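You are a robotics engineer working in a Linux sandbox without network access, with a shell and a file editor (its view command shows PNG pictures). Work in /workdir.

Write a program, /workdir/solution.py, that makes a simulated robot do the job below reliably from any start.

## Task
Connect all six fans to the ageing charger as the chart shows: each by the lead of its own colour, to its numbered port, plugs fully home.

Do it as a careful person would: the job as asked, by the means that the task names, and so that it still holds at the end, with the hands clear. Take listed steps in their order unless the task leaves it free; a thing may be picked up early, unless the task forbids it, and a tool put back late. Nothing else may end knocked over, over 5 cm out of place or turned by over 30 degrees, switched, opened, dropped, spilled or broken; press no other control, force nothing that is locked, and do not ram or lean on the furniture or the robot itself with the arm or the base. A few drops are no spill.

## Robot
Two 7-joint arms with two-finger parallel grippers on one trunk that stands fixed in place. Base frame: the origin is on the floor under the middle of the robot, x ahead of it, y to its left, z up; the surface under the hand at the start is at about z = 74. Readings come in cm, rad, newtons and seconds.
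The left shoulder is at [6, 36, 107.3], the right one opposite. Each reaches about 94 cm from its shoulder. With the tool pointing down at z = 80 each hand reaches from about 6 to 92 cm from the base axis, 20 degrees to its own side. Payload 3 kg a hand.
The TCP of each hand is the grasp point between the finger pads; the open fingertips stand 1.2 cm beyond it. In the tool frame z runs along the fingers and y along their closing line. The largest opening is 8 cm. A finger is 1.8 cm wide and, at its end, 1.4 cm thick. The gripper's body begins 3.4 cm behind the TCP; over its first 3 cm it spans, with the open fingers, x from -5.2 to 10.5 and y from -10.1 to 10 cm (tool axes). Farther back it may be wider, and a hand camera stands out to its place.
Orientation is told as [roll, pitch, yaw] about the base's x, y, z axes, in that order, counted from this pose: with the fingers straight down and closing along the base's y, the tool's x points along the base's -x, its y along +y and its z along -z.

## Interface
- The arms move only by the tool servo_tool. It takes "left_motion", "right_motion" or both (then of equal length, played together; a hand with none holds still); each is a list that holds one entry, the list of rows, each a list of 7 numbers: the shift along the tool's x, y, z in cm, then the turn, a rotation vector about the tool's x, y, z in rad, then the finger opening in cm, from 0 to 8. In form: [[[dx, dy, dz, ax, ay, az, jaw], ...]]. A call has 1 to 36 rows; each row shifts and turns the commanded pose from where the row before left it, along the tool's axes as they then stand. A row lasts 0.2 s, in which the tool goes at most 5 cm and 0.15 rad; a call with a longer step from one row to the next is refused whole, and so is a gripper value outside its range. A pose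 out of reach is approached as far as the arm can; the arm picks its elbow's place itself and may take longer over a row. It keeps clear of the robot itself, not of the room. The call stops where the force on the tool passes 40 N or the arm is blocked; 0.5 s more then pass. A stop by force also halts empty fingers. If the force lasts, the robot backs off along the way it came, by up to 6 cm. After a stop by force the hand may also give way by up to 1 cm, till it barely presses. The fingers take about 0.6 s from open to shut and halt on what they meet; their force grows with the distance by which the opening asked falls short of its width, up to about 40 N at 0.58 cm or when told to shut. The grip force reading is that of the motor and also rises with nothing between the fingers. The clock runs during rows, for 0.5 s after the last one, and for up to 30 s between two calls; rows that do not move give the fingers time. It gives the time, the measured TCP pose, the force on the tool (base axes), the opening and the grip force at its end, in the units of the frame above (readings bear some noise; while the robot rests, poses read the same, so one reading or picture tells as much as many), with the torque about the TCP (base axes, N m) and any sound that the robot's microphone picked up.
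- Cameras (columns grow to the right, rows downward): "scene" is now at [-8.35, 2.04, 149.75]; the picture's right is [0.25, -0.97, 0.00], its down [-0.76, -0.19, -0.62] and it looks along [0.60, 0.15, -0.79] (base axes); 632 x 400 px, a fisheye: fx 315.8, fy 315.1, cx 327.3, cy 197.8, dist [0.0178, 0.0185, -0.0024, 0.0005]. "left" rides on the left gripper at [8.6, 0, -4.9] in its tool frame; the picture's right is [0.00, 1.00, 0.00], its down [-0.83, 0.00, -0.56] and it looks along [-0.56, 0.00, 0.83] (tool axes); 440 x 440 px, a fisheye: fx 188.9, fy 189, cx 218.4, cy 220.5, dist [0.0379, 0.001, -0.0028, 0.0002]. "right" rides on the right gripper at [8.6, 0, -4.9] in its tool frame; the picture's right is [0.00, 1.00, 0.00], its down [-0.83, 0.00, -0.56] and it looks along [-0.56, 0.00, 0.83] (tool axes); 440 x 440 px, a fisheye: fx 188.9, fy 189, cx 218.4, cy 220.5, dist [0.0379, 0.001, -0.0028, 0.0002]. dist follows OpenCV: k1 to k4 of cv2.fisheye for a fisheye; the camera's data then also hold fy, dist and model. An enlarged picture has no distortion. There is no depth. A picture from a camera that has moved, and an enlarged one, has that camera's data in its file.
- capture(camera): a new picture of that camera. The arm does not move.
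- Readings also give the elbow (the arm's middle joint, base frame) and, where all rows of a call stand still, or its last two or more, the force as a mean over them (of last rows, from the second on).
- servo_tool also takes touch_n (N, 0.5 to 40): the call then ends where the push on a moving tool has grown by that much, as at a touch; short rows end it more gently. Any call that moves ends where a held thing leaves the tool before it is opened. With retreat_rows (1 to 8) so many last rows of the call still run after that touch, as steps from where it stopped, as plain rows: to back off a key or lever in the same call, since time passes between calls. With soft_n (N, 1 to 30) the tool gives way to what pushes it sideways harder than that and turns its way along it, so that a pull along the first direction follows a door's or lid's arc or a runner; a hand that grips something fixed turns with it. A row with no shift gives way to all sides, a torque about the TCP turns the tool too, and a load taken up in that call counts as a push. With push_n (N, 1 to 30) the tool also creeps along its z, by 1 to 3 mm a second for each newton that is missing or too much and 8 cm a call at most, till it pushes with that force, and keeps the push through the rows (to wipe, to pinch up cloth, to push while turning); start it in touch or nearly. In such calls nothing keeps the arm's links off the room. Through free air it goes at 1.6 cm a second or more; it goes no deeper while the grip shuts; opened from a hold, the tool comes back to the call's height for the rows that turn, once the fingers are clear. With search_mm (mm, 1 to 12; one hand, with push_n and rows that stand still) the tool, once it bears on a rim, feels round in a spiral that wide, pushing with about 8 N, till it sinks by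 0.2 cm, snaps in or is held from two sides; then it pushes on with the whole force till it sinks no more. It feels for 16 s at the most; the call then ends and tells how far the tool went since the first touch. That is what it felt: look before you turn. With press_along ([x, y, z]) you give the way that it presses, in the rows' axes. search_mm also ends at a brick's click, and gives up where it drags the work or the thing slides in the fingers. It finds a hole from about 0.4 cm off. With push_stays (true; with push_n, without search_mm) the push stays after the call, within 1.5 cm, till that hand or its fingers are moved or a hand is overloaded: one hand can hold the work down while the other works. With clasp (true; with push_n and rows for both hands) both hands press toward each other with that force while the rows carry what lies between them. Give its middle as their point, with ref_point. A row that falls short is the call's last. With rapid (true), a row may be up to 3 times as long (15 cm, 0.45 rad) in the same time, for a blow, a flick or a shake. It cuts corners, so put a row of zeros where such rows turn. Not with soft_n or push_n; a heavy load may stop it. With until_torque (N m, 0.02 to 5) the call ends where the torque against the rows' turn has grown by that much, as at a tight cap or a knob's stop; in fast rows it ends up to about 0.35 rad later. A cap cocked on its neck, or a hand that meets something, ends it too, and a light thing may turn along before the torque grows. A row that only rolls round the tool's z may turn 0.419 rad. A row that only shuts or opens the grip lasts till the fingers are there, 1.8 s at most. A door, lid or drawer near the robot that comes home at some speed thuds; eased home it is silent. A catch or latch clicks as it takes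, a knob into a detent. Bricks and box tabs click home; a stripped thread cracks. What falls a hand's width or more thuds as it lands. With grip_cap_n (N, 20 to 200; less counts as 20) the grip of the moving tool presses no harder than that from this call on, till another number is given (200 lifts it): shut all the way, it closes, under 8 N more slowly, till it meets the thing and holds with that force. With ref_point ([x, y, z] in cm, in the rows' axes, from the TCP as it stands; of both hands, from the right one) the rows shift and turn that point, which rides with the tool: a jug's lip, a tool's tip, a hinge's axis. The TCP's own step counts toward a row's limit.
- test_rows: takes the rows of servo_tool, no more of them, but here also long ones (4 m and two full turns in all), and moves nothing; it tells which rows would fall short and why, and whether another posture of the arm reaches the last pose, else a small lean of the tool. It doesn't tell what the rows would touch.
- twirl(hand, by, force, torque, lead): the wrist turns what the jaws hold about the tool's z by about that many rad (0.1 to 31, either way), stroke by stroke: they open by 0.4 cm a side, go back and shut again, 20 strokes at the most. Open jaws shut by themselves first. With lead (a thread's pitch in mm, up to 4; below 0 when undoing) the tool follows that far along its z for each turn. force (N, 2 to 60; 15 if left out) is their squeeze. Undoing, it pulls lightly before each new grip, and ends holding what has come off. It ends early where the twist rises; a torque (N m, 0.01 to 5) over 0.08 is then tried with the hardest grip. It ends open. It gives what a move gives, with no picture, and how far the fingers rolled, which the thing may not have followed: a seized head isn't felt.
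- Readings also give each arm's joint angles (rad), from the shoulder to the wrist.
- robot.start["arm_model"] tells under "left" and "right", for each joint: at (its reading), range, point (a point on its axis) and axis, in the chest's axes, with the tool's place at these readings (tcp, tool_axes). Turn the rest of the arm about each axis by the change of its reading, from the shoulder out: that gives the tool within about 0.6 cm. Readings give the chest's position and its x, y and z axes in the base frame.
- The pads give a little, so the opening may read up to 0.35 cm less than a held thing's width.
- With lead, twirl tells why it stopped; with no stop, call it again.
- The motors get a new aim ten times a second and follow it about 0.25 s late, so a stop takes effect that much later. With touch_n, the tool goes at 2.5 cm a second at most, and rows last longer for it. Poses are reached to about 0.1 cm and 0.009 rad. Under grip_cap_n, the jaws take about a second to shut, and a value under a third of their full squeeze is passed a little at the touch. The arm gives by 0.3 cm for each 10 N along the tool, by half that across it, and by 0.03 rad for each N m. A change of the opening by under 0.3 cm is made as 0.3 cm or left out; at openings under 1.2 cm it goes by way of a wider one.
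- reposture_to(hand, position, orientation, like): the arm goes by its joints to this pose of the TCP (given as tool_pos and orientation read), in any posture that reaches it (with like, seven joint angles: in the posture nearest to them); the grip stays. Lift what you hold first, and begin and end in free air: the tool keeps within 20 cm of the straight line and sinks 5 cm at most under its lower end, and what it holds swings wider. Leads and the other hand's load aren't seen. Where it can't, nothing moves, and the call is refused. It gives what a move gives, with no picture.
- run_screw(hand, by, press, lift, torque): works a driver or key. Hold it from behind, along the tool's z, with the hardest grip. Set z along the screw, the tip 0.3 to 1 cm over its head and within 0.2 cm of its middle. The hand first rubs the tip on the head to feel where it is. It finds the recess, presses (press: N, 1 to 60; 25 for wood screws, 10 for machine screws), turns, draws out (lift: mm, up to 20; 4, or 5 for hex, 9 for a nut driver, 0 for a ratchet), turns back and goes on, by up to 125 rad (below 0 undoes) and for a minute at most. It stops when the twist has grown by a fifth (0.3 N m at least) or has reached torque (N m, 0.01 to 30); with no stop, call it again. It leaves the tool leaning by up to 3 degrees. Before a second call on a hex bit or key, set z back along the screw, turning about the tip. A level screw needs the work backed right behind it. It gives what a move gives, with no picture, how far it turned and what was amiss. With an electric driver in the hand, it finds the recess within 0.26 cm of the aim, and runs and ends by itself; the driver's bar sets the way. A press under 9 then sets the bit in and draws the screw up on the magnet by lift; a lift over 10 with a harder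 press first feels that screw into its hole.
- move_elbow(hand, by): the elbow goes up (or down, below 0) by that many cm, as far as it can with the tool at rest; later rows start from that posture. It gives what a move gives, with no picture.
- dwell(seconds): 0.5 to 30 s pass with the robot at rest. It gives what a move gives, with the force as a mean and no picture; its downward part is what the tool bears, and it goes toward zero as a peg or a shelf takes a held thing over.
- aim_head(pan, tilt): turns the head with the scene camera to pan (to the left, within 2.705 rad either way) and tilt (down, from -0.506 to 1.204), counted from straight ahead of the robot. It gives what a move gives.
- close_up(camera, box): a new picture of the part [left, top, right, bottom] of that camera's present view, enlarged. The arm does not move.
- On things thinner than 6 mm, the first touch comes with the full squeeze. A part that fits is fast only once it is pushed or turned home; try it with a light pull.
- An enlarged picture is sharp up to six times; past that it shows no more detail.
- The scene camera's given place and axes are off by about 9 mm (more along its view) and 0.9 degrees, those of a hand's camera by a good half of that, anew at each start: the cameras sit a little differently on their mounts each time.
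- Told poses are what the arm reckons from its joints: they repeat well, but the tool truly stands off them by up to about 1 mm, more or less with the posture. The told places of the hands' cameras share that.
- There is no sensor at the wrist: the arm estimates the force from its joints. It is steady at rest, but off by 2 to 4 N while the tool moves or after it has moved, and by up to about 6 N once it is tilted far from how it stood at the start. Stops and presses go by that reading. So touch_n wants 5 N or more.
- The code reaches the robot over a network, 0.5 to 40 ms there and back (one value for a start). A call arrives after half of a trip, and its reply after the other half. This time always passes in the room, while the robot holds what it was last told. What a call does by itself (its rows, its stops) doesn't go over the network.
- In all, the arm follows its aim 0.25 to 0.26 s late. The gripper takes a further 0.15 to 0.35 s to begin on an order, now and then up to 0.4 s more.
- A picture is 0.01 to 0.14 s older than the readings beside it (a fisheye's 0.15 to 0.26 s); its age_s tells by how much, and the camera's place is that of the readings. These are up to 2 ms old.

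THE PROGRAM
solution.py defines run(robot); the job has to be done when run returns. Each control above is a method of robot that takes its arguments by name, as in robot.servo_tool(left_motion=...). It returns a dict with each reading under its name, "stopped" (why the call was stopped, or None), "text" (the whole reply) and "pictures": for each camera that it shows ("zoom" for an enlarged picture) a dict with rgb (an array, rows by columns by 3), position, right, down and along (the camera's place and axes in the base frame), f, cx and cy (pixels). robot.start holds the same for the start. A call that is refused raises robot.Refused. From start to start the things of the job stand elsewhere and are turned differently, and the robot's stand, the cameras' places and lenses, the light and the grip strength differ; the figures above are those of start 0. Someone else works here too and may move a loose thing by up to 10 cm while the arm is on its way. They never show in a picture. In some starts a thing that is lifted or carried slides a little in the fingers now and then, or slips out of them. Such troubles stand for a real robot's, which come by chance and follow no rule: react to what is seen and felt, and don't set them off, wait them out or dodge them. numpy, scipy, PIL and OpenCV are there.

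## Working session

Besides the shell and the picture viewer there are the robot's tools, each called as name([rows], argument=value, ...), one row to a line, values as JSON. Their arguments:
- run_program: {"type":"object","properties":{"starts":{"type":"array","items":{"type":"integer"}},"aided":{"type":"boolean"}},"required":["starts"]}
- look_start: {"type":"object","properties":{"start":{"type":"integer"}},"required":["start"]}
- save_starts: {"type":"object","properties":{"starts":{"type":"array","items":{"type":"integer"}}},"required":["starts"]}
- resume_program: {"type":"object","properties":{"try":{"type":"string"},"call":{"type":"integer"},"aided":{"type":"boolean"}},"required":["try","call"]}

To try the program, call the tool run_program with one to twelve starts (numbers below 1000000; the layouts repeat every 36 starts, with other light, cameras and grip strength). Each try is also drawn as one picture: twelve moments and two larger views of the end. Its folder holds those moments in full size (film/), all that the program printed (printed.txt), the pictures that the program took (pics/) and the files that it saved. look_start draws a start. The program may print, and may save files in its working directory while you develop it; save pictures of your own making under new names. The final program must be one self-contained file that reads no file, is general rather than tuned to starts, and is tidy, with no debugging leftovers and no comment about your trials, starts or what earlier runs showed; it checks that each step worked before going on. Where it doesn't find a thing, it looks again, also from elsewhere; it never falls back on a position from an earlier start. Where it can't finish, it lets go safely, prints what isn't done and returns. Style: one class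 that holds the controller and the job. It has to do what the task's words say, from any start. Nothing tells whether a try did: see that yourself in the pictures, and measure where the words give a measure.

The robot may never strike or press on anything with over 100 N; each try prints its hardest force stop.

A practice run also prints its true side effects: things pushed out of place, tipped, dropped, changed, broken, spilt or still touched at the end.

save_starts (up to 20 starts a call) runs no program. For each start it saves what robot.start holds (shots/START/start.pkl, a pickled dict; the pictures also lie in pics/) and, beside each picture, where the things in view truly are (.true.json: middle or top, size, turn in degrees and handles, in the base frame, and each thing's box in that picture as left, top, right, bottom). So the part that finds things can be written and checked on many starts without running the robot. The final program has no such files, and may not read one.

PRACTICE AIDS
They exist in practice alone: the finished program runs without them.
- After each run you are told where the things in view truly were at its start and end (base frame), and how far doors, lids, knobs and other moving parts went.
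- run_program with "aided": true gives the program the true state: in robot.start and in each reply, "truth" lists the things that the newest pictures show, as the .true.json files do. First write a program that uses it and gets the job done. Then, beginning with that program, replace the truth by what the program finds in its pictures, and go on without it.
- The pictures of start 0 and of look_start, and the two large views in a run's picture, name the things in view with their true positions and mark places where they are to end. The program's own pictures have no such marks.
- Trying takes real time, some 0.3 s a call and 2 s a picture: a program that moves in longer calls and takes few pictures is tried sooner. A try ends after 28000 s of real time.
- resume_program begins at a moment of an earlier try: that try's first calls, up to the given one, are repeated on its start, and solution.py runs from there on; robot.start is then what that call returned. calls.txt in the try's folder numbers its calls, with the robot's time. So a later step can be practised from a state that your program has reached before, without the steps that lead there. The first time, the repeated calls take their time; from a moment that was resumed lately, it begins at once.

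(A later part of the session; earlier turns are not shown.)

```bash
cd /workdir && cat src/00_head.py src/10_arms.py
```

```text
"""Connects six fans to the ageing charger, as the chart behind it shows.

Lengths are in cm. Poses are 4 x 4 matrices with x ahead, y to the left and z up:
the bench's origin lies on the table under the middle of the charger's face, a hand's at its
TCP, a port's in its mouth and a plug's in the middle of its body, with x toward the metal.
"""
import itertools

import cv2
import numpy as np
from scipy import ndimage
from scipy.optimize import least_squares, linear_sum_assignment
from scipy.spatial.transform import Rotation

HANDS = ("left", "right")
SIDE = {"left": 1, "right": -1}
TOOL_AXES = np.diag([-1.0, 1.0, -1.0])
TABLE_Z = 74.0
FINGER_TIP, FINGER_WIDTH, FINGER_THICKNESS = 1.2, 1.8, 1.5
ENDS = ("wide", "narrow")
PLUG_SIZE = {"wide": (2.6, 1.6, 0.8), "narrow": (2.35, 1.2, 0.65)}
ROUNDING = 0.15
METAL = {"wide": 0.9, "narrow": 0.65}
LEAD_COLOURS = {"blue": (0.8, 1.3, 1.85), "yellow": (2.4, 2.0, 0.58), "green": (0.8, 1.55, 1.1),
                "purple": (1.38, 1.02, 1.7), "white": (2.5, 2.35, 2.2), "pink": (2.2, 1.33, 1.5)}
PORT_SIZE = {"wide": (1.33, 0.58), "narrow": (0.96, 0.38)}
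CHARGER_PORTS = [(0.0, y, 4.0) for y in (7.5, 4.5, 1.5, -1.5, -4.5, -7.5)]
FAN_PORTS = [(0.0, y, 5.0) for y in (28.5, 21.5, 14.5, -14.5, -21.5, -28.5)]
CHART_X = 15.0
DIGITS = ("15982 99993 24994 02995 02996 01898 01899 01799", "49960 99794 98395 22594 02980 18920 49854 69999",
          "49961 99695 33496 00993 11497 79199 59799 17994", "18981 29991 39891 58593 86593 98896 66798 00295",
          "99992 89662 79651 69796 23198 79289 59798 16884", "48861 88694 98152 99772 79797 79298 59698 17994")
HEAD_VIEWS = ((0.0, 0.8), (0.3, 0.75), (-0.3, 0.75), (0.0, 0.55), (0.0, 1.0))
CHARGER_VIEWS = ((23, -0.2, 0.7), (18, 0.4, 0.65), (15, -0.2, 1.0), (18, -0.9, 0.65), (27, -0.3, 0.8), (21, 0.1, 0.55), (30, 0, 0.7))
RACK_VIEWS = ((17, 0, 0.6), (20, -0.3, 0.6), (14, 0.2, 0.7))
WRIST_REACH = 70.5
SAFE_HEIGHT, CARRY_HEIGHT = 10.5, 8.0
STILL = 4
GRIPPER_BODY = [(x, side * y, 3.4) for x, y in ((5.3, 2.5), (1.7, 10.1), (-10.5, 5)) for side in (1, -1)]


def pose(x=0.0, y=0.0, z=0.0, roll=0.0, pitch=0.0, yaw=0.0):
    matrix = np.eye(4)
    matrix[:3, :3] = Rotation.from_euler("xyz", [roll, pitch, yaw]).as_matrix()
    matrix[:3, 3] = x, y, z
    return matrix


def angles(matrix):
    return Rotation.from_matrix(matrix[:3, :3]).as_euler("xyz")


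def placed(matrix, points):
    return np.asarray(points, float) @ matrix[:3, :3].T + matrix[:3, 3]


def inverse(matrix):
    return np.linalg.inv(matrix)


def grid(*axes):
    return np.stack(np.meshgrid(*axes, indexing="ij"), -1)


class ChargerJob:
    def __init__(self, robot):
        self.robot = robot
        self.state = robot.start
        self.aim = {hand: self.hand_pose(hand) for hand in HANDS}
        self.jaw = {hand: 8.0 for hand in HANDS}
        self.sounds = ""
        self.lens = {hand: robot.start["pictures"][hand] for hand in HANDS}
        self.mount = {hand: inverse(self.aim[hand]) @ self.told_pose(self.lens[hand]) for hand in HANDS}
        self.mount_error = {camera: np.eye(4) for camera in HANDS + ("scene",)}
        self.balance = {camera: np.ones(3, np.float32) for camera in self.mount_error}
        self.bench = None
        self.benches = {}
        self.ports = {}
        self.plugs = {}
        self.seated = set()
        self.barred = {}
        self.chart = {}
        self.active = None

    # ---------------------------------------------------------------- arms

    def call(self, control, **arguments):
        self.state = getattr(self.robot, control)(**arguments)
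        self.sounds += f" {self.state.get('heard') or ''}"
        return self.state["stopped"]

    def hand_pose(self, hand):
        return pose(*self.state[hand + "_tool_pos"], *self.state[hand + "_orientation"])

    def force(self, hand):
        return np.array(self.state[hand + "_ft_force"])

    def rows(self, hand, targets, step, turn):
        here, rows = self.aim[hand].copy(), []
        for target in targets:
            shift = target[:3, 3] - here[:3, 3]
            spin = Rotation.from_matrix(here[:3, :3].T @ target[:3, :3]).as_rotvec()
            count = int(max(1, np.ceil(np.linalg.norm(shift) / step), np.ceil(np.linalg.norm(spin) / turn)))
            axes = here[:3, :3]
            for _ in range(count):
                rows.append([*(TOOL_AXES @ axes.T @ shift / count), *(TOOL_AXES @ spin / count), self.jaw[hand]])
                axes = axes @ Rotation.from_rotvec(spin / count).as_matrix()
            here = target
        return [[float(value) for value in row] for row in rows]

    def move(self, hand, *targets, jaw=None, step=4.8, turn=0.145, settle=0, pressing=False, **options):
        """Moves through the poses; returns why it was stopped, or None."""
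        if jaw is not None:
            self.jaw[hand] = float(np.clip(jaw, 0, 8))
        rows = self.rows(hand, targets, step, turn) + [[0.0] * 6 + [self.jaw[hand]]] * settle
        for first in range(0, len(rows), 36):
            stopped = self.call("servo_tool", **{hand + "_motion": [rows[first:first + 36]]}, **options)
            if stopped:
                self.aim[hand] = self.hand_pose(hand)
                return stopped
        if targets:
            self.aim[hand] = targets[-1]
        off = inverse(self.aim[hand]) @ self.hand_pose(hand)
        if not pressing and (np.linalg.norm(off[:3, 3]) > 0.5 or np.linalg.norm(angles(off)) > 0.04):
            self.note("fell short", hand, off[:3, 3], angles(off), self.state["text"][:300])
            self.aim[hand] = self.hand_pose(hand)
            return "fell short"
        return None

    def overreach(self, hand, target):
        """By how much the wrist would have to go beyond its easy reach for this pose."""
        shoulder = np.add(self.robot.start["chest position"], self.robot.start["arm_model"][hand]["point"][0])
        x, y, z = placed(inverse(target), shoulder) - [0, 0, 20.7]
        return np.hypot(np.hypot(x, y) - 8.8, z) - WRIST_REACH

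    def within_reach(self, hand, target):
        """The pose, drawn toward the arm's own side of the trunk as far as its reach asks."""
        while self.overreach(hand, target) > 0 and target[0, 3] > 30:
            target = pose(-0.4, 0.2 * SIDE[hand]) @ target
        return target

    def set_jaw(self, hand, opening):
        self.move(hand, jaw=opening, settle=1, pressing=True)
        return self.state[hand + "_grip_width"]

    def raised(self, hand, height):
        """The hand's present aim, lifted to at least that height over the table."""
        target = self.aim[hand].copy()
        target[2, 3] = max(target[2, 3], TABLE_Z + height)
        return target

    def park(self, hand):
        self.move(hand, self.raised(hand, 17), pose(44, 47 * SIDE[hand], TABLE_Z + 26))
        if self.active == hand:
            self.active = None

    def use(self, hand):
        if self.active not in (None, hand):
            self.park(self.active)
        self.active = hand
        self.bench = self.benches.get(hand, self.bench)

    # ---------------------------------------------------------------- cameras

    @staticmethod
    def told_pose(picture):
        matrix = np.eye(4)
        axes = np.array([picture["right"], picture["down"], picture["along"]], float).T
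        matrix[:3, :3] = Rotation.from_matrix(axes).as_matrix()
        matrix[:3, 3] = picture["position"]
        return matrix

    def as_view(self, camera, picture):
        view = dict(picture, camera=camera, told=self.told_pose(picture))
        view["pose"] = view["told"] @ self.mount_error[camera]
        if camera in HANDS:
            view["hand"] = view["told"] @ inverse(self.mount[camera])
        return view

    def capture(self, camera):
        return self.as_view(camera, self.robot.capture(camera=camera)["pictures"][camera])

    def close_up(self, camera, points, whole=None):
        """An enlarged view of the part of the room that holds these points."""
        if whole is None:
            whole = dict(self.lens[camera], pose=self.hand_pose(camera) @ self.mount[camera] @ self.mount_error[camera])
        pixels = self.project(whole, np.reshape(points, (-1, 3)))
        size = np.array(whole["rgb"].shape[1::-1])
        low = np.clip(np.floor(pixels.min(0)), 0, size - 24)
        high = np.clip(np.ceil(pixels.max(0)), low + 23, size - 1)
        reply = self.robot.close_up(camera=camera, box=[int(value) for value in (*low, *high)])
        return self.as_view(camera, reply["pictures"]["zoom"])

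    @staticmethod
    def project(view, points):
        local = (np.asarray(points, float) - view["pose"][:3, 3]) @ view["pose"][:3, :3]
        if view.get("model") == "fisheye":
            across = np.maximum(np.linalg.norm(local[..., :2], axis=-1), 1e-9)
            angle = np.arctan2(across, local[..., 2])
            scale = angle * np.polyval([*view["dist"][::-1], 1], angle ** 2) / across
        else:
            scale = 1 / np.maximum(local[..., 2], 1e-3)
        return local[..., :2] * scale[..., None] * [view["f"], view.get("fy", view["f"])] + [view["cx"], view["cy"]]

    @staticmethod
    def on_plane(view, pixels, point, normal):
        """Where the rays through these pixels of an enlarged view meet a plane."""
        pixels = np.asarray(pixels, float)
        local = np.concatenate([(pixels - [view["cx"], view["cy"]]) / view["f"], np.ones_like(pixels[..., :1])], -1)
        rays, origin = local @ view["pose"][:3, :3].T, view["pose"][:3, 3]
        return origin + rays * (((point - origin) @ normal) / (rays @ normal))[..., None]

    @staticmethod
    def sample(image, pixels, outside=0.0):
        pixels = np.asarray(pixels, np.float32)
        flat = pixels.reshape(-1, pixels.shape[-2], 2)
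        values = cv2.remap(image, flat[..., 0], flat[..., 1], cv2.INTER_LINEAR, borderValue=(outside,) * 3)
        return values.reshape(pixels.shape[:-1] + image.shape[2:])

    def seen_at(self, view, points, image=None, outside=0.0):
        image = view["rgb"].astype(np.float32) if image is None else image
        return self.sample(image, self.project(view, points), outside)

    @staticmethod
    def box(frame, xs, ys, zs):
        return placed(frame, grid(xs, ys, zs).reshape(-1, 3))
```

```bash
cd /workdir && cat src/20_survey.py
```

```text
    # ---------------------------------------------------------------- the bench

    def find_racks(self, view):
        """The bench's rough pose, from the two wooden racks either side of the charger."""
        xs, ys, cell = np.arange(25, 115, 0.5), np.arange(-70, 70, 0.5), 0.5
        rgb = self.seen_at(view, grid(xs, ys, [TABLE_Z + 3.0])[:, :, 0]) + 4
        red, green, blue = np.moveaxis(rgb, -1, 0)
        wood = ((blue < 0.52 * red) & (green < 0.8 * red) & (green > 0.5 * red)).astype(np.float32)
        offsets = grid(np.arange(-25, 25.1, cell), np.arange(-45, 45.1, cell), [0.0])[:, :, 0]
        best = (0.15, None)
        for yaw in np.radians(np.arange(-24, 25, 2)):
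            ahead, aside, _ = np.moveaxis(np.abs(placed(pose(x=-4.5) @ pose(yaw=-yaw), offsets)), -1, 0)
            racks = (ahead < 7.5) & (aside > 10.5) & (aside < 32.5)
            around = (ahead < 12) & (aside < 37) & ~racks
            template = (racks / racks.sum() - around / around.sum()).astype(np.float32)
            score = cv2.filter2D(wood, -1, template, borderType=cv2.BORDER_CONSTANT)
            i, j = np.unravel_index(score.argmax(), score.shape)
            if score[i, j] > best[0]:
                best = (score[i, j], pose(xs[i], ys[j], TABLE_Z, yaw=yaw))
        return best[1]

    @staticmethod
    def dark_marks(bright, size, share):
        """Label picture and boxes (left, top, width, height, area) of the marks darker than their ground."""
        ground = cv2.morphologyEx(cv2.GaussianBlur(bright, (0, 0), 1), cv2.MORPH_CLOSE, np.ones((size, size)))
        _, labels, boxes, _ = cv2.connectedComponentsWithStats((bright < share * ground).astype(np.uint8))
        return labels, boxes

    @staticmethod
    def match_colours(samples):
        """Names six samples of colour after the leads, each name once."""
        def tints(colours):
            logs = np.log(np.array(colours, float) + 0.05)
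            logs -= logs.mean(0)
            logs -= logs.mean(1, keepdims=True)
            return logs / np.linalg.norm(logs)

        gaps = np.linalg.norm(tints(samples)[:, None] - tints(list(LEAD_COLOURS.values())), axis=2)
        return [list(LEAD_COLOURS)[index] for index in linear_sum_assignment(gaps ** 2)[1]]

    def read_chart(self, view):
        """The port number for each colour: each ruled line of the chart joins a swatch to a digit."""
        cell = 0.06
        points = placed(self.bench @ pose(x=CHART_X), grid([0.0], np.arange(26, -26, -cell), np.arange(36, 4, -cell))[0])
        rgb = np.ascontiguousarray(self.seen_at(view, points).transpose(1, 0, 2))
        labels, boxes = self.dark_marks(rgb.mean(2), 31, 0.7)
        lines = sorted((box for box in boxes if 7 < box[2] * cell < 14 and box[3] * cell < 0.9), key=lambda box: box[1])
        swatches, glyphs = [], []
        for left, top, width, height, _ in lines:
            row, column = top + height // 2, int(left - 1.31 * width)
            digits = [(index, box) for index, box in enumerate(boxes) if 0.1 < (box[0] - left - width) / width < 0.5
                      and abs(box[1] + box[3] / 2 - row) * cell < 0.9 and 1.5 < box[3] * cell < 3.5]
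            if len(digits) == 1 and column > 10:
                index, (x, y, w, h, _) = digits[0]
                glyphs.append(cv2.resize((labels[y:y + h, x:x + w] == index).astype(np.float32), (5, 8), interpolation=cv2.INTER_AREA).ravel())
                swatches.append(np.median(rgb[row - 8:row + 8, column - 10:column + 10], (0, 1)))
        if len(glyphs) != len(LEAD_COLOURS):
            return None
        patterns = [[int(level) for level in digit.replace(" ", "")] for digit in DIGITS]
        likeness = np.corrcoef(glyphs, patterns)[:6, 6:]
        rows, numbers = linear_sum_assignment(-likeness)
        if likeness[rows, numbers].min() < 0.5:
            return None
        return dict(zip(self.match_colours(swatches), (int(number) + 1 for number in numbers)))

    def find_bench(self):
        """Finds the racks and reads the chart with the head's camera."""
        for pan, tilt in HEAD_VIEWS:
            self.call("aim_head", pan=pan, tilt=tilt)
            view = self.capture("scene")
            self.bench = self.find_racks(view)
            if self.bench is not None:
                self.chart = self.read_chart(self.close_up("scene", self.box(self.bench, [CHART_X], [-24, 24], [6, 34]), view))
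                if self.chart:
                    return True
        return False

    def viewpoint(self, hand, point, distance, bearing, elevation, slant=0.6):
        """A pose of the hand whose camera looks at a point, slant radians ahead of the fingers' way."""
        ray = pose(*point, yaw=angles(self.bench)[2] + bearing) @ pose(pitch=elevation)
        eye = ray @ pose(x=-distance, pitch=slant - np.pi / 2)
        return self.within_reach(hand, eye @ pose(*-(self.mount[hand] @ self.mount_error[hand])[:3, 3]))

    def brightness_at(self, view, points):
        return self.seen_at(view, points, view["rgb"].max(2).astype(np.float32), np.nan)

    def find_port_row(self, view):
        """Where six solid dark slots stand in an even row on the charger's face, from left to right."""
        cell = 0.04
        points = placed(self.bench, grid([0.0], np.arange(16, -16, -cell), np.arange(-2, 10, cell))[0])
        _, boxes = self.dark_marks(np.nan_to_num(self.brightness_at(view, points)), 35, 0.5)
        slots = np.array([(top + height / 2, left + width / 2) for left, top, width, height, area in boxes
                          if 0.9 < height * cell < 1.9 and 0.35 < width * cell < 0.95 and area > 0.7 * width * height])
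        best = (0.3, [])
        for first, last in itertools.permutations(slots, 2):
            if 11 < (last[0] - first[0]) * cell < 20:
                gaps = np.linalg.norm(np.linspace(first, last, 6)[:, None] - slots, axis=2) * cell
                if gaps.min(1).max() < best[0]:
                    best = (gaps.min(1).max(), points[tuple(slots[gaps.argmin(1)].astype(int).T)])
        return best[1]

    def find_port(self, view, middle, kind, reach):
        """Looks on the bench's face for a port's dark mouth, within reach (sideways, upward) of a point."""
        cell, rim = 0.01, 8
        frame = pose(*middle, yaw=angles(self.bench)[2])
        half = np.round(np.array(PORT_SIZE[kind]) / 2 / cell).astype(int)
        span = np.round(np.array(reach) / cell).astype(int)
        ys, zs = (np.arange(-count, count + 1) * cell for count in half + span + rim)
        bright = self.brightness_at(view, placed(frame, grid([0.0], ys, zs)[0]))
        if not np.isfinite(bright).all():
            return None
        beyond = (np.abs(grid(*(np.arange(-count, count + 1) for count in half + rim))) - half).max(-1)
        ring, lining = beyond > 0, (beyond <= 0) & (beyond > -rim)
        template = (ring / ring.sum() - lining / lining.sum()).astype(np.float32)
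        score = cv2.matchTemplate(np.log(cv2.GaussianBlur(bright, (0, 0), 1.5) + 20), template, cv2.TM_CCORR)
        shift = np.array(np.unravel_index(score.argmax(), score.shape)) - span
        if score.max() < 0.15 or (np.abs(shift) >= span).any():
            return None
        return placed(frame, [0, *(shift * cell)])

    def adjust(self, hand, sightings):
        """Fits the bench's pose and the camera's seat on the hand to (view, ports, pixels) sightings."""
        def unpack(values):
            return self.bench @ pose(*values[:3], yaw=values[3]), pose(*values[4:10]), values[10:].reshape(-1, 3)

        def misses(values):
            bench, error, drifts = unpack(values)
            seen = [(self.project(dict(view, pose=view["told"] @ error), placed(bench, ports) + drift) - pixels).ravel() / 0.25
                    for (view, ports, pixels), drift in zip(sightings, drifts)]
            return np.concatenate([values[4:7] / 0.6, values[7:10] / 0.01, [(bench[2, 3] - TABLE_Z) / 0.03], drifts.ravel() / 0.05, *seen])

        fit = least_squares(misses, np.zeros(10 + 3 * len(sightings)), loss="soft_l1", f_scale=2, x_scale="jac")
        self.bench, self.mount_error[hand], _ = unpack(fit.x)
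        return np.median(np.abs(fit.fun))

    def sight_ports(self, hand, ports, kind, sightings, *stand):
        """Looks at some ports from one place and, if it sees them, refines the fit; returns the view."""
        ports = np.array(ports)
        self.move(hand, self.viewpoint(hand, placed(self.bench, ports.mean(0)), *stand), jaw=8, settle=STILL)
        margin = 2.0 if sightings else 4.5
        view = self.close_up(hand, placed(self.bench, ports[:, None] + grid([0], [-margin, margin], [-margin, margin]).reshape(-1, 3)))
        guesses = self.find_port_row(view) if kind == "wide" else placed(self.bench, ports)
        found = [self.find_port(view, guess, kind, (0.5, 0.3)) for guess in guesses]
        seen = [index for index, point in enumerate(found) if point is not None]
        if len(seen) < 0.6 * len(ports):
            return None
        sightings.append((view, ports[seen], self.project(view, [found[index] for index in seen])))
        miss = self.adjust(hand, sightings)
        self.note("calibrate", hand, len(seen), miss, self.bench[:3, 3], angles(self.bench)[2], self.mount_error[hand][:3, 3], angles(self.mount_error[hand]))
        return view if miss < 3 else None

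    def calibrate(self, hand):
        """Places the bench and the hand's camera by the ports; returns the colours of the fans on that side."""
        side, sightings = SIDE[hand], []
        self.use(hand)
        for distance, bearing, elevation in CHARGER_VIEWS:
            if len(sightings) < 4:
                self.sight_ports(hand, CHARGER_PORTS, "wide", sightings, distance, bearing * side, elevation)
        if len(sightings) < 3:
            return None
        ports = [port for port in FAN_PORTS if port[1] * side > 0]
        for distance, bearing, elevation in RACK_VIEWS:
            view = self.sight_ports(hand, ports, "narrow", sightings, distance, bearing * side, elevation)
            if view is not None:
                self.benches[hand] = self.bench
                self.read_table(view)
                tops = [self.box(self.bench @ pose(*port), [0.8, 1.3, 1.8, 2.3], [-0.6, 0, 0.6], [2.1]) for port in ports]
                return list(np.median(self.seen_at(view, np.array(tops)), 1) * self.balance[hand])
        return None

    def survey(self):
        """Finds the port that each plug belongs in."""
        for hand in HANDS:
            self.park(hand)
        if not self.find_bench():
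            return False
        fans = []
        for hand in HANDS:
            fans += self.calibrate(hand) or []
        if len(fans) < len(FAN_PORTS):
            return False
        for colour, port in zip(self.match_colours(fans), FAN_PORTS):
            self.ports[colour, "narrow"] = pose(*port)
            self.ports[colour, "wide"] = pose(*CHARGER_PORTS[self.chart[colour] - 1])
        self.note("fans", self.match_colours(fans), np.round(fans), self.chart)
        return True
```

```bash
cd /workdir && cat src/30_find.py src/40_fit.py
```

```text
    # ---------------------------------------------------------------- loose plugs

    def tints(self, view):
        """Each pixel's brightness, and its colour as a departure from the table's grey."""
        rgb = cv2.GaussianBlur(view["rgb"].astype(np.float32), (0, 0), 0.7) * self.balance[view["camera"]]
        bright = rgb.mean(2)
        return bright, (rgb - bright[..., None]) / (bright[..., None] + 6)

    @staticmethod
    def hue_match(tint, lit, colour):
        way = np.array(LEAD_COLOURS[colour]) / np.mean(LEAD_COLOURS[colour]) - 1
        along = tint @ way / np.linalg.norm(way)
        across = np.sqrt(np.maximum((tint ** 2).sum(-1) - along ** 2, 0))
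        share = along * lit / np.linalg.norm(way) / np.mean(LEAD_COLOURS[colour])
        return (np.clip((along - 1.5 * across - 0.06) / 0.1, 0, 1) * np.clip((share - 0.2) / 0.4, 0, 1)).astype(np.float32)

    def read_table(self, view):
        """Adds to a view of the table the masks of each lead's colour and of all that is not bare table."""
        rows, columns = view["rgb"].shape[:2]
        spots = self.on_plane(view, grid(np.arange(4, rows, 8), np.arange(4, columns, 8))[..., ::-1], self.bench[:3, 3], self.bench[:3, 2])
        ahead = placed(inverse(self.bench), spots)[..., 0]
        bare = (ahead > -33) & (ahead < -0.5)
        coarse = cv2.blur(view["rgb"].astype(np.float32), (4, 4))[4::8, 4::8]
        grey = np.median(coarse[bare] if bare.any() else coarse.reshape(-1, 3), 0) + 1
        self.balance[view["camera"]] = grey.mean() / grey
        bright, tint = self.tints(view)
        table = ndimage.percentile_filter(np.where(bare, coarse.mean(2), grey.mean()), 40, size=25)
        lit = bright / (cv2.resize(table, (columns, rows)) + 1)
        strength = np.linalg.norm(tint, axis=2)
        view["masks"] = {colour: self.hue_match(tint, lit, colour) for colour in LEAD_COLOURS if colour != "white"}
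        view["masks"]["white"] = np.clip((lit - 1.25) / 0.35, 0, 1) * np.clip((0.24 - strength) / 0.08, 0, 1)
        view["clutter"] = np.maximum(np.clip((lit - 1.25) / 0.35, 0, 1), np.clip((strength - 0.12) / 0.1, 0, 1))
        return view

    def top_view(self, views, layer, frame, xs, ys):
        """The mean of a mask of several views, laid out on a plane; below zero where none sees it."""
        points = placed(frame, grid(xs, ys, [0.0])[:, :, 0])
        layers = np.array([self.seen_at(view, points, layer(view), np.nan) for view in views])
        count = np.isfinite(layers).sum(0)
        return np.where(count > 0, np.nansum(layers, 0) / np.maximum(count, 1), -1).astype(np.float32)

    @staticmethod
    def stencil(kind, yaw, cell):
        length, width, _ = PLUG_SIZE[kind]
        span = np.arange(-int(3.2 / cell), int(3.2 / cell) + 1) * cell
        x, y, _ = np.moveaxis(placed(pose(yaw=-yaw), grid(span, span, [0.0])[:, :, 0]), -1, 0)
        beyond = np.maximum(np.abs(x) - length / 2, np.abs(y) - width / 2)
        body = np.clip(0.5 - beyond / cell, 0, 1)
        tail = (x < -length / 2) & (x > -length / 2 - 1.6) & (np.abs(y) < 0.25)
        nose = (x > length / 2 + METAL[kind] + 0.2) & (x < 3.1) & (np.abs(y) < 0.3)
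        margin = (1 - body) * (beyond < 0.45) * (np.abs(y) > np.where(x < 0, 0.4, width / 2))
        parts = (0.8, body), (0.2, tail), (-0.8, margin), (-0.2, nose)
        return sum(weight * part / part.sum() for weight, part in parts).astype(np.float32)

    def spot_plugs(self, views, colour, kinds, xs, ys, height=0.5):
        """The likeliest poses of these ends of a lead, within a patch of the bench's table."""
        cell, frame = xs[1] - xs[0], self.bench @ pose(z=height)
        mask = np.maximum(self.top_view(views, lambda view: view["masks"][colour], frame, xs, ys), 0)
        mask[xs > -0.4] = 0
        yaws = np.radians(np.arange(-180, 180, 8))
        scores = np.array([[cv2.filter2D(mask, -1, self.stencil(kind, yaw, cell), borderType=cv2.BORDER_CONSTANT)
                            for yaw in yaws] for kind in kinds])
        best, blobs = scores.max(1), []
        while len(blobs) < len(kinds) and best.max() > 0.5:
            i, j = np.unravel_index(best.max(0).argmax(), mask.shape)
            near = np.hypot(*np.moveaxis(grid(xs - xs[i], ys - ys[j]), -1, 0))
            peaks = [np.unravel_index(np.where(near < 0.6, layer, -1).argmax(), mask.shape) for layer in best]
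            blobs.append([(best[index, i, j], frame @ pose(xs[i], ys[j], yaw=yaws[scores[index, :, i, j].argmax()]))
                          for index, (i, j) in enumerate(peaks)])
            best[:, near < 1.8] = -1
        if not blobs:
            return {}
        pairs = zip(*linear_sum_assignment([[-score for score, _ in blob] for blob in blobs]))
        return {(colour, kinds[index]): blobs[blob][index][1] for blob, index in pairs}

    def loose_ends(self, colour):
        return [kind for kind in ENDS if (colour, kind) not in self.seated]

    def hover(self, hand, point):
        """Brings the hand's camera over a point, with the fingers well above the bench."""
        eye = placed(inverse(self.bench), point)
        target = self.bench @ pose(min(eye[0], -5), *eye[1:], pitch=-0.1) @ pose(*-self.mount[hand][:3, 3])
        self.move(hand, self.raised(hand, SAFE_HEIGHT), self.within_reach(hand, target), settle=STILL)

    def look_over(self, hand):
        """Views of the table on the hand's side, from high up."""
        self.use(hand)
        self.hover(hand, placed(self.bench, [-17, 17 * SIDE[hand], 30]))
        return [self.read_table(self.close_up(hand, self.box(self.bench, [-31, -15, 0], np.add(middle, [-15, 0, 15]) * SIDE[hand], [0])))
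                for middle in (3, 30)]

    def map_leads(self, views):
        for colour in LEAD_COLOURS:
            if self.loose_ends(colour):
                self.plugs.update(self.spot_plugs(views, colour, self.loose_ends(colour), np.arange(-32, 0, 0.15), np.arange(-48, 48, 0.15)))

    def look_at(self, hand, plug, offset, half):
        """A close view of the table round a plug, from an offset along and across it."""
        spot = pose(*plug[:2, 3], TABLE_Z, yaw=angles(plug)[2])
        self.hover(hand, placed(spot, [*offset, 15]))
        return self.read_table(self.close_up(hand, self.box(pose(*placed(spot, [-1, 0, 0.5])), [-half, half], [-half, half], [0])))

    def spot_near(self, view, key, half):
        middle = placed(inverse(self.bench), self.plugs[key][:3, 3])
        span = np.arange(-half, half, 0.1 if half < 8 else 0.15)
        found = self.spot_plugs([view], key[0], self.loose_ends(key[0]), middle[0] + span, middle[1] + span)
        self.plugs.update(found)
        return key in found

    def inspect(self, hand, key):
        """Looks at a plug closely from three places; returns its pose and the views, or None if it lies elsewhere."""
        expected = self.plugs[key]
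        views = [self.look_at(hand, expected, (-3.5, 0), 4.5)]
        if not self.spot_near(views[0], key, 7.5) or np.linalg.norm((self.plugs[key] - expected)[:2, 3]) > 2:
            if not self.spot_near(self.look_at(hand, expected, (-3.5, 0), 11), key, 16):
                del self.plugs[key]
            return None
        views += [self.look_at(hand, self.plugs[key], (-5, side), 3.8) for side in (7, -7)]
        plug, share = self.fit_lying(views, self.plugs[key], key)
        self.note("inspect", key, hand, share, placed(inverse(self.bench), plug[:3, 3]), angles(plug))
        if share < 0.45:
            return None
        self.plugs[key] = plug
        return plug, views

    # ---------------------------------------------------------------- a plug's exact pose

    @staticmethod
    def shells(kind):
        """Points on the plug's rounded body, on its sleeve, and round the cable that leaves it."""
        half = np.array(PLUG_SIZE[kind]) / 2
        ways = grid(*[np.linspace(0, 1, 4)] * 3).reshape(-1, 3)
        ways = ways[ways.max(1) == 1]
        corner = half - ROUNDING + ROUNDING * ways / np.linalg.norm(ways, axis=1, keepdims=True)
        body = np.concatenate([corner * signs for signs in itertools.product((1, -1), repeat=3)])
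        ring = np.array([[0, np.cos(turn), np.sin(turn)] for turn in np.linspace(0, 2 * np.pi, 24, endpoint=False)])
        sleeve, cable = (np.concatenate([ring * radius - [half[0] + back, 0, 0] for back, radius in ends])
                         for ends in (((0, 0.3), (0.8, 0.24)), ((0.75, 0.27), (3, 0.7))))
        return body, sleeve, cable

    def outline(self, view, plug, kind):
        """Points of the plug, in its own axes, that lie on its outline in a view, and the outline's normals."""
        shells = self.shells(kind)
        pixels = [self.project(view, placed(plug, shell)).astype(np.float32) for shell in shells]
        hulls = [cv2.convexHull(spots, returnPoints=False)[:, 0] for spots in pixels]
        points, normals = [], []
        for part, count in ((0, 80), (1, 24)):
            ring = np.append(hulls[part], hulls[part][0])
            edges = np.diff(pixels[part][ring], axis=0)
            run = np.append(0, np.cumsum(np.linalg.norm(edges, axis=1)))
            for at in np.linspace(0, run[-1], count, endpoint=False):
                point = [np.interp(at, run, axis) for axis in shells[part][ring].T]
                spot = tuple(float(np.interp(at, run, axis)) for axis in pixels[part][ring].T)
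                if all(cv2.pointPolygonTest(pixels[other][hulls[other]], spot, True) < -3 for other in range(3) if other != part):
                    edge = edges[np.searchsorted(run, at, "right") - 1]
                    points.append(point)
                    normals.append(np.array([edge[1], -edge[0]]) / np.linalg.norm(edge))
        return np.array(points), np.array(normals)

    def likeness(self, view, plug, key):
        """How much each pixel looks like the plug that is near this pose; None if nothing there has its colour."""
        colour, kind = key
        bright, tint = self.tints(view)
        pixels = self.project(view, self.box(plug, *(np.linspace(-0.45, 0.45, 7) * size for size in PLUG_SIZE[kind])))[None]
        brights, tints = self.sample(bright, pixels)[0], self.sample(tint, pixels)[0]
        if colour == "white":
            own = (np.linalg.norm(tints, axis=1) < 0.22) & (brights > 0.75 * np.percentile(brights, 85))
        else:
            own = self.hue_match(tints, 3.0, colour) > 0.5
        if own.mean() < 0.15:
            return None
        level, usual = np.median(brights[own]), np.median(tints[own], 0)
        if colour == "white":
            return np.exp(-((tint - usual) ** 2).sum(2) / 0.2 ** 2) * np.clip((bright / level - 0.42) / 0.45, 0, 1)
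        strength = np.linalg.norm(usual)
        along = tint @ usual / strength
        across = np.maximum((tint ** 2).sum(2) - along ** 2, 0)
        return (np.exp(-across / (0.1 + 0.08 * strength) ** 2) * np.clip((along / strength - 0.3) / 0.5, 0, 1)
                * np.clip(bright / level / 0.3, 0, 1)).astype(np.float32)

    def edges(self, view, like, plug, kind, reach, hidden):
        """Pairs points of the plug's outline with the edges that the view shows within reach of them."""
        points, normals = self.outline(view, plug, kind)
        shown = ~hidden(placed(plug, points)) if hidden else np.ones(len(points), bool)
        points, normals = points[shown], normals[shown]
        pixels = self.project(view, placed(plug, points))
        scale = view["f"] / placed(inverse(view["pose"]), plug[:3, 3])[2]
        steps = np.arange(-reach * scale - 3, reach * scale + 3, 0.25)
        lines = pixels[:, None] + normals[:, None] * steps[:, None]
        slope = np.linalg.norm(ndimage.gaussian_filter1d(self.sample(view["rgb"].astype(np.float32), lines), 4, axis=1, order=1), axis=2)
        inside = self.sample(like, lines)
        fall = np.clip(inside[:, :-24] - inside[:, 24:], 0, 1)
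        score = slope[:, 12:-12] * np.minimum(fall, 0.5) * np.exp(-(steps[12:-12] / scale / reach) ** 2)
        rows, best = np.arange(len(points)), score.argmax(1)
        clear = fall[rows, best] > 0.15
        return points[clear], normals[clear] / scale, lines[rows, best + 12][clear], len(points)

    def fit_plug(self, views, likes, plug, kind, trust, hidden=None, reaches=(0.4, 0.3, 0.2, 0.12, 0.08)):
        """Fits the plug's outline to the views; returns its pose and the share of the outline that is borne out."""
        values, share = np.zeros(6), 0.0
        for reach in reaches:
            found = [self.edges(view, like, plug @ pose(*values), kind, reach, hidden) for view, like in zip(views, likes)]

            def gaps(values):
                moved = plug @ pose(*values)
                return np.concatenate([((self.project(view, placed(moved, points)) - pixels) * normals).sum(1)
                                       for view, (points, normals, pixels, _) in zip(views, found)])

            values = least_squares(lambda values: np.append(gaps(values) / (reach / 4), values / trust), values,
                                   loss="cauchy", x_scale="jac", ftol=1e-4).x
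            share = (np.abs(gaps(values)) < 0.04).sum() / max(1, sum(count for *_, count in found))
        return plug @ pose(*values), share

    def fit_lying(self, views, rough, key):
        """The pose of a loose plug from several views, starting from where the first one shows it."""
        core = grid(*(np.linspace(-0.42, 0.42, 5) * size for size in PLUG_SIZE[key[1]])).reshape(1, -1, 3)
        ray = views[0]["pose"][:3, 3] - rough[:3, 3]
        guesses = [pose(*ray / ray[2] * rise) @ rough @ pose(pitch=pitch)
                   for rise in np.arange(-0.15, 3.5, 0.25) for pitch in (0, 0.3, -0.3, 0.6)]
        guess = max(guesses, key=lambda guess: sum(self.seen_at(view, placed(guess, core), view["masks"][key[0]]).mean() for view in views))
        likes = [self.likeness(view, guess, key) for view in views]
        if any(like is None for like in likes):
            return rough, 0.0
        return self.fit_plug(views, likes, guess, key[1], np.array([1, 1, 1, 0.2, 0.3, 0.3]))
```

```bash
cd /workdir && cat src/50_grasp.py src/60_insert.py; cat lv.py
```

```text
    # ---------------------------------------------------------------- picking up and laying down

    def obstacles(self, views, plug, key):
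        """Points round the plug that all views show as taken by something else than its own lead."""
        length, width, _ = PLUG_SIZE[key[1]]
        level = pose(*plug[:2, 3], TABLE_Z, yaw=angles(plug)[2])
        local = grid(np.arange(-6.5, 3, 0.1), np.arange(-3.6, 3.65, 0.1), np.arange(0.18, 5, 0.14)).reshape(95, -1, 3)
        points = placed(level, local)
        seen = np.array([self.seen_at(view, points, view["clutter"], np.nan) for view in views])
        taken = ~(seen < 0.9).any(0) & (np.isfinite(seen).sum(0) >= 2) & np.isfinite(seen[0])
        x, y = local[..., 0], np.abs(local[..., 1])
        own = self.seen_at(views[0], points, cv2.dilate(views[0]["masks"][key[0]], np.ones((7, 7)))) > 0.3
        own &= y < np.maximum(width / 2 + 0.5, -0.3 * x)
        own |= (x > 0) & (x < length / 2 + METAL[key[1]] + 0.5) & (y < width / 2)
        return points[taken & ~own]

    def has_neighbour(self, key):
        return any(0 < abs(self.ports[key][1, 3] - self.ports[other][1, 3]) < 4 for other in self.seated)

    def holds_for(self, key):
        """Where along the plug the fingers may stand while it goes in, the best place first."""
        if key[1] == "narrow":
            return -0.8, -0.4, -1.2, -0.1
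        return (-1.65,) if self.has_neighbour(key) else (-1.1, -0.7, -1.4, -1.65, -0.3)

    def home(self, key):
        """The pose of a plug that is fully in its port."""
        return self.bench @ self.ports[key] @ pose(x=-PLUG_SIZE[key[1]][0] / 2)

    def reaches_port(self, hand, key):
        return self.overreach(hand, self.home(key) @ pose(self.holds_for(key)[0] + 0.5, 0, 1)) < 1

    def body_clears(self, target):
        """Whether the gripper's body keeps off the table, the charger and the fans in this pose."""
        x, _, z = placed(inverse(self.bench) @ target, GRIPPER_BODY).T
        return z.min() > 1.5 and ((x < -0.3) | (z > 7.8)).all()

    def choose_grip(self, hand, key, plug, obstacles, barred):
        """The cheapest way to take the plug: (pose of the hand, opening, whether it can go in so, name)."""
        length, width, height = PLUG_SIZE[key[1]]
        _, pitch, yaw = angles(plug)
        holds = self.holds_for(key) if self.reaches_port(hand, key) else ()
        choices = []
        for along, tip, skew, lean, play in itertools.product(
                dict.fromkeys(holds + (-0.5, 0.2, -1.2, 0.9, 1.3, -3.1, -4.0, -5.0)), (0.12, 0.42), (0, 0.15, -0.15, 0.35, -0.35, 0.6, -0.6),
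                (1, 0), (0.45, 0.25)):
            on_cable = along < -3
            if (along, tip) in barred or (on_cable and tip > 0.2) or (lean == 0 and abs(pitch) < 0.1):
                continue
            middle = placed(pose(*plug[:3, 3], pitch=pitch, yaw=yaw), [along, 0, 0])
            target = pose(*middle, pitch=pitch * lean, yaw=yaw + skew) @ pose(z=FINGER_TIP + tip - height / 2)
            lowest = placed(target, [[-FINGER_WIDTH / 2, 0, -FINGER_TIP], [FINGER_WIDTH / 2, 0, -FINGER_TIP]])[:, 2].min()
            target[2, 3] += max(0, TABLE_Z + (0.06 if on_cable else tip) - lowest) - (0.06 + 0.3 * (middle[2] > TABLE_Z + 1)) * on_cable
            if not self.body_clears(target) or self.overreach(hand, target) > 1 or not -2.6 < (yaw + skew) * SIDE[hand] < 1.3:
                continue
            opening = (0.9 if on_cable else width) / np.cos(skew) + FINGER_WIDTH * abs(np.tan(skew)) + 2 * play
            x, y, z = placed(inverse(target), obstacles).T
            hit = (np.abs(x) < FINGER_WIDTH / 2 + 0.05) & (np.abs(y) < opening / 2 + FINGER_THICKNESS) & (z > -FINGER_TIP + 0.3 * (tip > 0.2))
            crowding = len(np.unique(np.round(obstacles[hit, :2] / 0.1), axis=0)) * 0.01
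            direct = along in holds and tip < 0.2 and abs(skew) < 0.2 and abs(pitch * (1 - lean)) < 0.1 and crowding < 0.12
            cost = 0.1 * holds.index(along) if direct else 2 + 0.1 * abs(along + 0.5) + 0.5 * (tip > 0.2) + on_cable
            choices.append((cost + 4 * crowding + 2 * abs(skew) + 0.3 * (play < 0.3), target, opening, direct, (along, tip)))
        if not choices:
            return None
        best = min(choices, key=lambda choice: choice[0])
        self.note("grip", best[0], best[2:], angles(inverse(plug) @ best[1]))
        return best[1:]

    def take(self, hand, target, opening):
        """Comes down on the table and shuts the fingers; returns how far short it stopped, or None if it had to give up."""
        above = target @ pose(z=3)
        self.move(hand, pose(z=max(0, TABLE_Z + SAFE_HEIGHT - above[2, 3])) @ above, jaw=opening, settle=1)
        self.move(hand, above, step=3, settle=1)
        self.move(hand, target, step=0.5, touch_n=7, settle=2)
        short = (inverse(target) @ self.hand_pose(hand))[2, 3]
        if short > 0.5:
            self.note("blocked", short)
            return None
        self.set_jaw(hand, 0)
        self.note("take", (inverse(target) @ self.hand_pose(hand))[:3, 3], self.state[hand + "_grip_width"], self.state[hand + "_grip_force"])
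        return short

    def let_go(self, hand):
        self.set_jaw(hand, self.state[hand + "_grip_width"] + 0.9)
        self.move(hand, self.raised(hand, SAFE_HEIGHT), step=3)

    def free_spot(self, hand, key, view):
        """A clear place on the table from which the plug can be taken to its port."""
        cell = 0.25
        xs, ys = np.arange(-30, -2, cell), np.arange(-46, 46, cell)
        others = view["clutter"] * (1 - 0.8 * cv2.dilate(view["masks"][key[0]], np.ones((5, 5))))
        layers = np.array([self.top_view([view], lambda _: others, self.bench @ pose(z=z), xs, ys) for z in np.arange(0.2, 3, 0.4)])
        weights = np.linspace(1, 0.4, len(layers))[:, None, None]
        taken = (np.where(layers < 0, 1, layers) * weights).max(0)
        crowding = sum(ndimage.uniform_filter(taken, (int(long / cell), int(wide / cell)), mode="constant", cval=1) * weight
                       for long, wide, weight in ((4, 6.5, 60), (6.5, 9, 20)))
        here, port = placed(inverse(self.bench), self.plugs[key][:3, 3]), self.ports[key][:3, 3]
        x, y = np.moveaxis(grid(xs, ys), -1, 0)
        cost = crowding + 0.06 * np.hypot(x - here[0], y - here[1]) + 0.05 * np.hypot(x + 11, y - port[1]) + 5 * (x > -8.5)
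        takers = [taker for taker in HANDS if self.reaches_port(taker, key)]
        for index in np.argsort(cost, axis=None):
            spot = self.bench @ pose(x.flat[index] + 0.8, y.flat[index], PLUG_SIZE[key[1]][2] / 2)
            if max(self.overreach(hand, spot), min(self.overreach(taker, spot) for taker in takers)) < 0:
                return spot
        return self.plugs[key]

    def lay_down(self, hand, key, held, spot):
        """Puts the plug, held as it is, on a spot of the table."""
        target = spot @ inverse(held)
        target[2, 3] = max(target[2, 3] + 0.15, TABLE_Z + FINGER_TIP + 0.2 + FINGER_WIDTH / 2 * abs(np.sin(angles(target)[1])))
        self.move(hand, self.raised(hand, CARRY_HEIGHT), pose(z=TABLE_Z + CARRY_HEIGHT - target[2, 3]) @ target, pose(z=2) @ target, step=3)
        self.move(hand, target, step=0.5, touch_n=7, settle=1)
        self.let_go(hand)
        self.plugs[key] = spot

    # ---------------------------------------------------------------- plugging in

    def holding(self, hand, kind):
        return -0.36 < self.state[hand + "_grip_width"] - PLUG_SIZE[kind][1] < 0.08

    def measure_held(self, hand, key, held, extra=()):
        """Looks at the plug between the fingers; returns its pose in the hand (None if unsure) and the view."""
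        kind = key[1]
        nose = PLUG_SIZE[kind][0] / 2 + METAL[kind]
        corners = self.box(self.hand_pose(hand) @ held, [-2.8, nose], [-1.6, 1.6], [-0.8, 0.8])
        view = self.close_up(hand, np.concatenate([corners, np.reshape(extra, (-1, 3))]))
        fingers = view["hand"]

        def hidden(points):
            rays = view["pose"][:3, 3] + (points - view["pose"][:3, 3]) * np.linspace(0.75, 1, 12)[:, None, None]
            x, y, z = np.moveaxis(placed(inverse(fingers), rays), -1, 0)
            return ((np.abs(x) < 1.05) & (np.abs(y) > self.state[hand + "_grip_width"] / 2 - 0.1) & (z > -1.3)).any(0)

        like = self.likeness(view, fingers @ held, key)
        if like is None:
            return None, view
        plug, share = self.fit_plug([view], [like], fingers @ held, kind, np.array([0.2, 0.05, 0.02, 0.01, 0.02, 0.01]), hidden)
        self.note("held", share, (inverse(fingers) @ plug)[:3, 3], angles(inverse(fingers) @ plug), "prior", held[:3, 3], angles(held))
        self.log[-1].update(held=held, fit=inverse(fingers) @ plug, key=key)
        return (inverse(fingers) @ plug if share > 0.4 else None), view

    def push_home(self, hand, key, held, port):
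        """Pushes the held plug into the port from just before it; returns whether it snapped in."""
        metal = METAL[key[1]]

        def at(depth):
            return port @ pose(x=depth - metal - PLUG_SIZE[key[1]][0] / 2) @ inverse(held)

        self.move(hand, at(-0.5), step=0.8, settle=2)
        lag = pose(*(at(-0.5) - self.hand_pose(hand))[:3, 3] * [0, 1, 1])
        self.sounds = ""
        stopped = self.move(hand, lag @ at(-0.3), lag @ at(metal + 0.75), step=0.17, touch_n=27, settle=1, pressing=True)
        reached = inverse(at(metal)) @ self.hand_pose(hand)
        self.note("push", lag[1:3, 3], reached[:3, 3], angles(reached), self.force(hand), self.sounds.strip(), (stopped or "")[:30])
        if "snap" not in self.sounds:
            self.move(hand, at(-2), step=0.8, pressing=True)
            return False
        if not stopped:
            self.move(hand, lag @ at(metal + reached[0, 3] + 0.03), step=0.4, settle=1, pressing=True)
        return True

    def withdraw(self, hand, key, held):
        """Opens the fingers just enough to slide them off the seated plug, backward, and rises."""
        length, width, _ = PLUG_SIZE[key[1]]
        self.set_jaw(hand, max(self.state[hand + "_grip_width"] + 0.33, width + (0.2 if self.has_neighbour(key) else 0.6)))
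        overlap = FINGER_WIDTH / 2 + length / 2 - held[0, 3]
        if self.has_neighbour(key):
            self.move(hand, pose(*-self.bench[:3, 0] * (overlap + 0.4)) @ self.aim[hand], step=0.5, pressing=True)
        self.move(hand, pose(z=1.5) @ self.aim[hand], self.raised(hand, SAFE_HEIGHT), step=2.5)

    def plug_in(self, hand, key, held):
        """Takes the held plug to its port; returns whether it is home, and how it is held if it still is."""
        kind = key[1]
        port = self.bench @ self.ports[key]
        standoff = pose(x=-2.1 - METAL[kind] - PLUG_SIZE[kind][0] / 2)
        target = port @ standoff @ inverse(held)
        self.move(hand, self.raised(hand, CARRY_HEIGHT), pose(z=TABLE_Z + CARRY_HEIGHT - target[2, 3]) @ target, step=3)
        for rise in (0.08, 0.25, -0.1, 0.4, -0.25):
            self.move(hand, port @ standoff @ inverse(held), step=1.5, settle=STILL)
            if not self.holding(hand, kind):
                return False, None
            measured, view = self.measure_held(hand, key, held, self.box(port, [0], [-1, 1], [-0.8, 0.8]))
            if measured is None:
                return False, held
            held = measured
            mouth = self.find_port(view, port[:3, 3], kind, (0.35, 0.3))
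            self.note("mouth", None if mouth is None else mouth - port[:3, 3])
            seen = port.copy()
            if mouth is not None:
                seen[:3, 3] = mouth
            if self.push_home(hand, key, held, seen @ pose(z=rise)):
                self.withdraw(hand, key, held)
                return "pop" not in self.sounds, None
        return False, held

    # ---------------------------------------------------------------- the job

    def choose_hand(self, key):
        def cost(hand):
            pick = self.overreach(hand, self.plugs[key] @ pose(x=-0.8))
            port = self.overreach(hand, self.home(key))
            return max(pick, port, -4) + 20 * (pick > 0.8) + 10 * (not self.reaches_port(hand, key)) - 1.5 * (hand == self.active) + 0.01 * port

        return min(HANDS, key=cost)

    def locate(self, key):
        """Finds a loose plug, looking over the whole table if need be; returns the hand for it, its pose and views of it."""
        for _ in range(4):
            for hand in sorted(HANDS, key=lambda hand: -SIDE[hand] * self.ports[key[0], "narrow"][1, 3]):
                if key not in self.plugs:
                    self.map_leads(self.look_over(hand))
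            if key not in self.plugs:
                return None
            hand = self.choose_hand(key)
            self.use(hand)
            found = self.inspect(hand, key)
            if found and self.choose_hand(key) == hand:
                return (hand, *found)
        return None

    def look_for_room(self, hand, key):
        middle = (placed(inverse(self.bench), self.plugs[key][:3, 3])[1] + self.ports[key][1, 3]) / 2
        self.hover(hand, placed(self.bench, [-17, middle, 30]))
        return self.free_spot(hand, key, self.read_table(self.close_up(hand, self.box(self.bench, [-30, -2], [middle - 16, middle + 16], [0]))))

    def connect(self, key):
        """Makes one attempt at a plug: puts it in, or lays it where it is easier to take."""
        found = self.locate(key)
        if not found:
            return
        hand, plug, views = found
        grip = self.choose_grip(hand, key, plug, self.obstacles(views, plug, key), self.barred.setdefault(key, set()))
        if grip is None:
            self.barred[key].clear()
            return
        target, opening, direct, name = grip
        spot = None if direct else self.look_for_room(hand, key)
        short = self.take(hand, target, opening)
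        if short is None or self.state[hand + "_grip_width"] < 0.12:
            self.barred[key].add(name)
            self.let_go(hand)
            return
        self.barred[key].clear()
        lying = inverse(self.hand_pose(hand)) @ plug
        held = pose(lying[0, 3], 0, lying[2, 3], pitch=angles(lying)[1])
        if direct and short < 0.2 and self.holding(hand, key[1]):
            self.move(hand, self.aim[hand] @ pose(-0.5, 0, 1.5), step=1.5, settle=STILL)
            measured, _ = self.measure_held(hand, key, held)
            if measured is not None:
                home, held = self.plug_in(hand, key, measured)
                if home:
                    self.seated.add(key)
                if held is None:
                    self.let_go(hand) if not home else None
                    return
        self.move(hand, self.raised(hand, CARRY_HEIGHT), step=3)
        self.lay_down(hand, key, held, self.look_for_room(hand, key) if spot is None else spot)
import pickle,glob,numpy as np,importlib,sys
from dev import montage
def load(run):
    import devjob
    d=pickle.load(open(f'runs/{run}/log.pkl','rb'))
    j=devjob.Dev.__new__(devjob.Dev); j.__dict__.update(d)
    return j
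def views(j,tag,cam=None): return [v for v in j.log if v['tag'].startswith(tag) and cam in (None,v['camera'])]
import json,cv2
def truth(s):
    th={}
    for f in glob.glob(f'shots/{s}/pics/*.true.json'):
        for t in json.load(open(f))['things']: th[t['name']]=t
    return th
def draw(j,v,plug,kind,like=None):
    im=v['rgb'].copy() if like is None else np.dstack([(np.clip(like,0,1)*255).astype(np.uint8)]*3).copy()
    from devjob import placed
    pts,n=j.outline(v,plug,kind)
    for p in j.project(v,placed(plug,pts)): cv2.circle(im,(int(round(p[0]*16)),int(round(p[1]*16))),12,(255,0,0),-1,cv2.LINE_AA,4)
    return im
```

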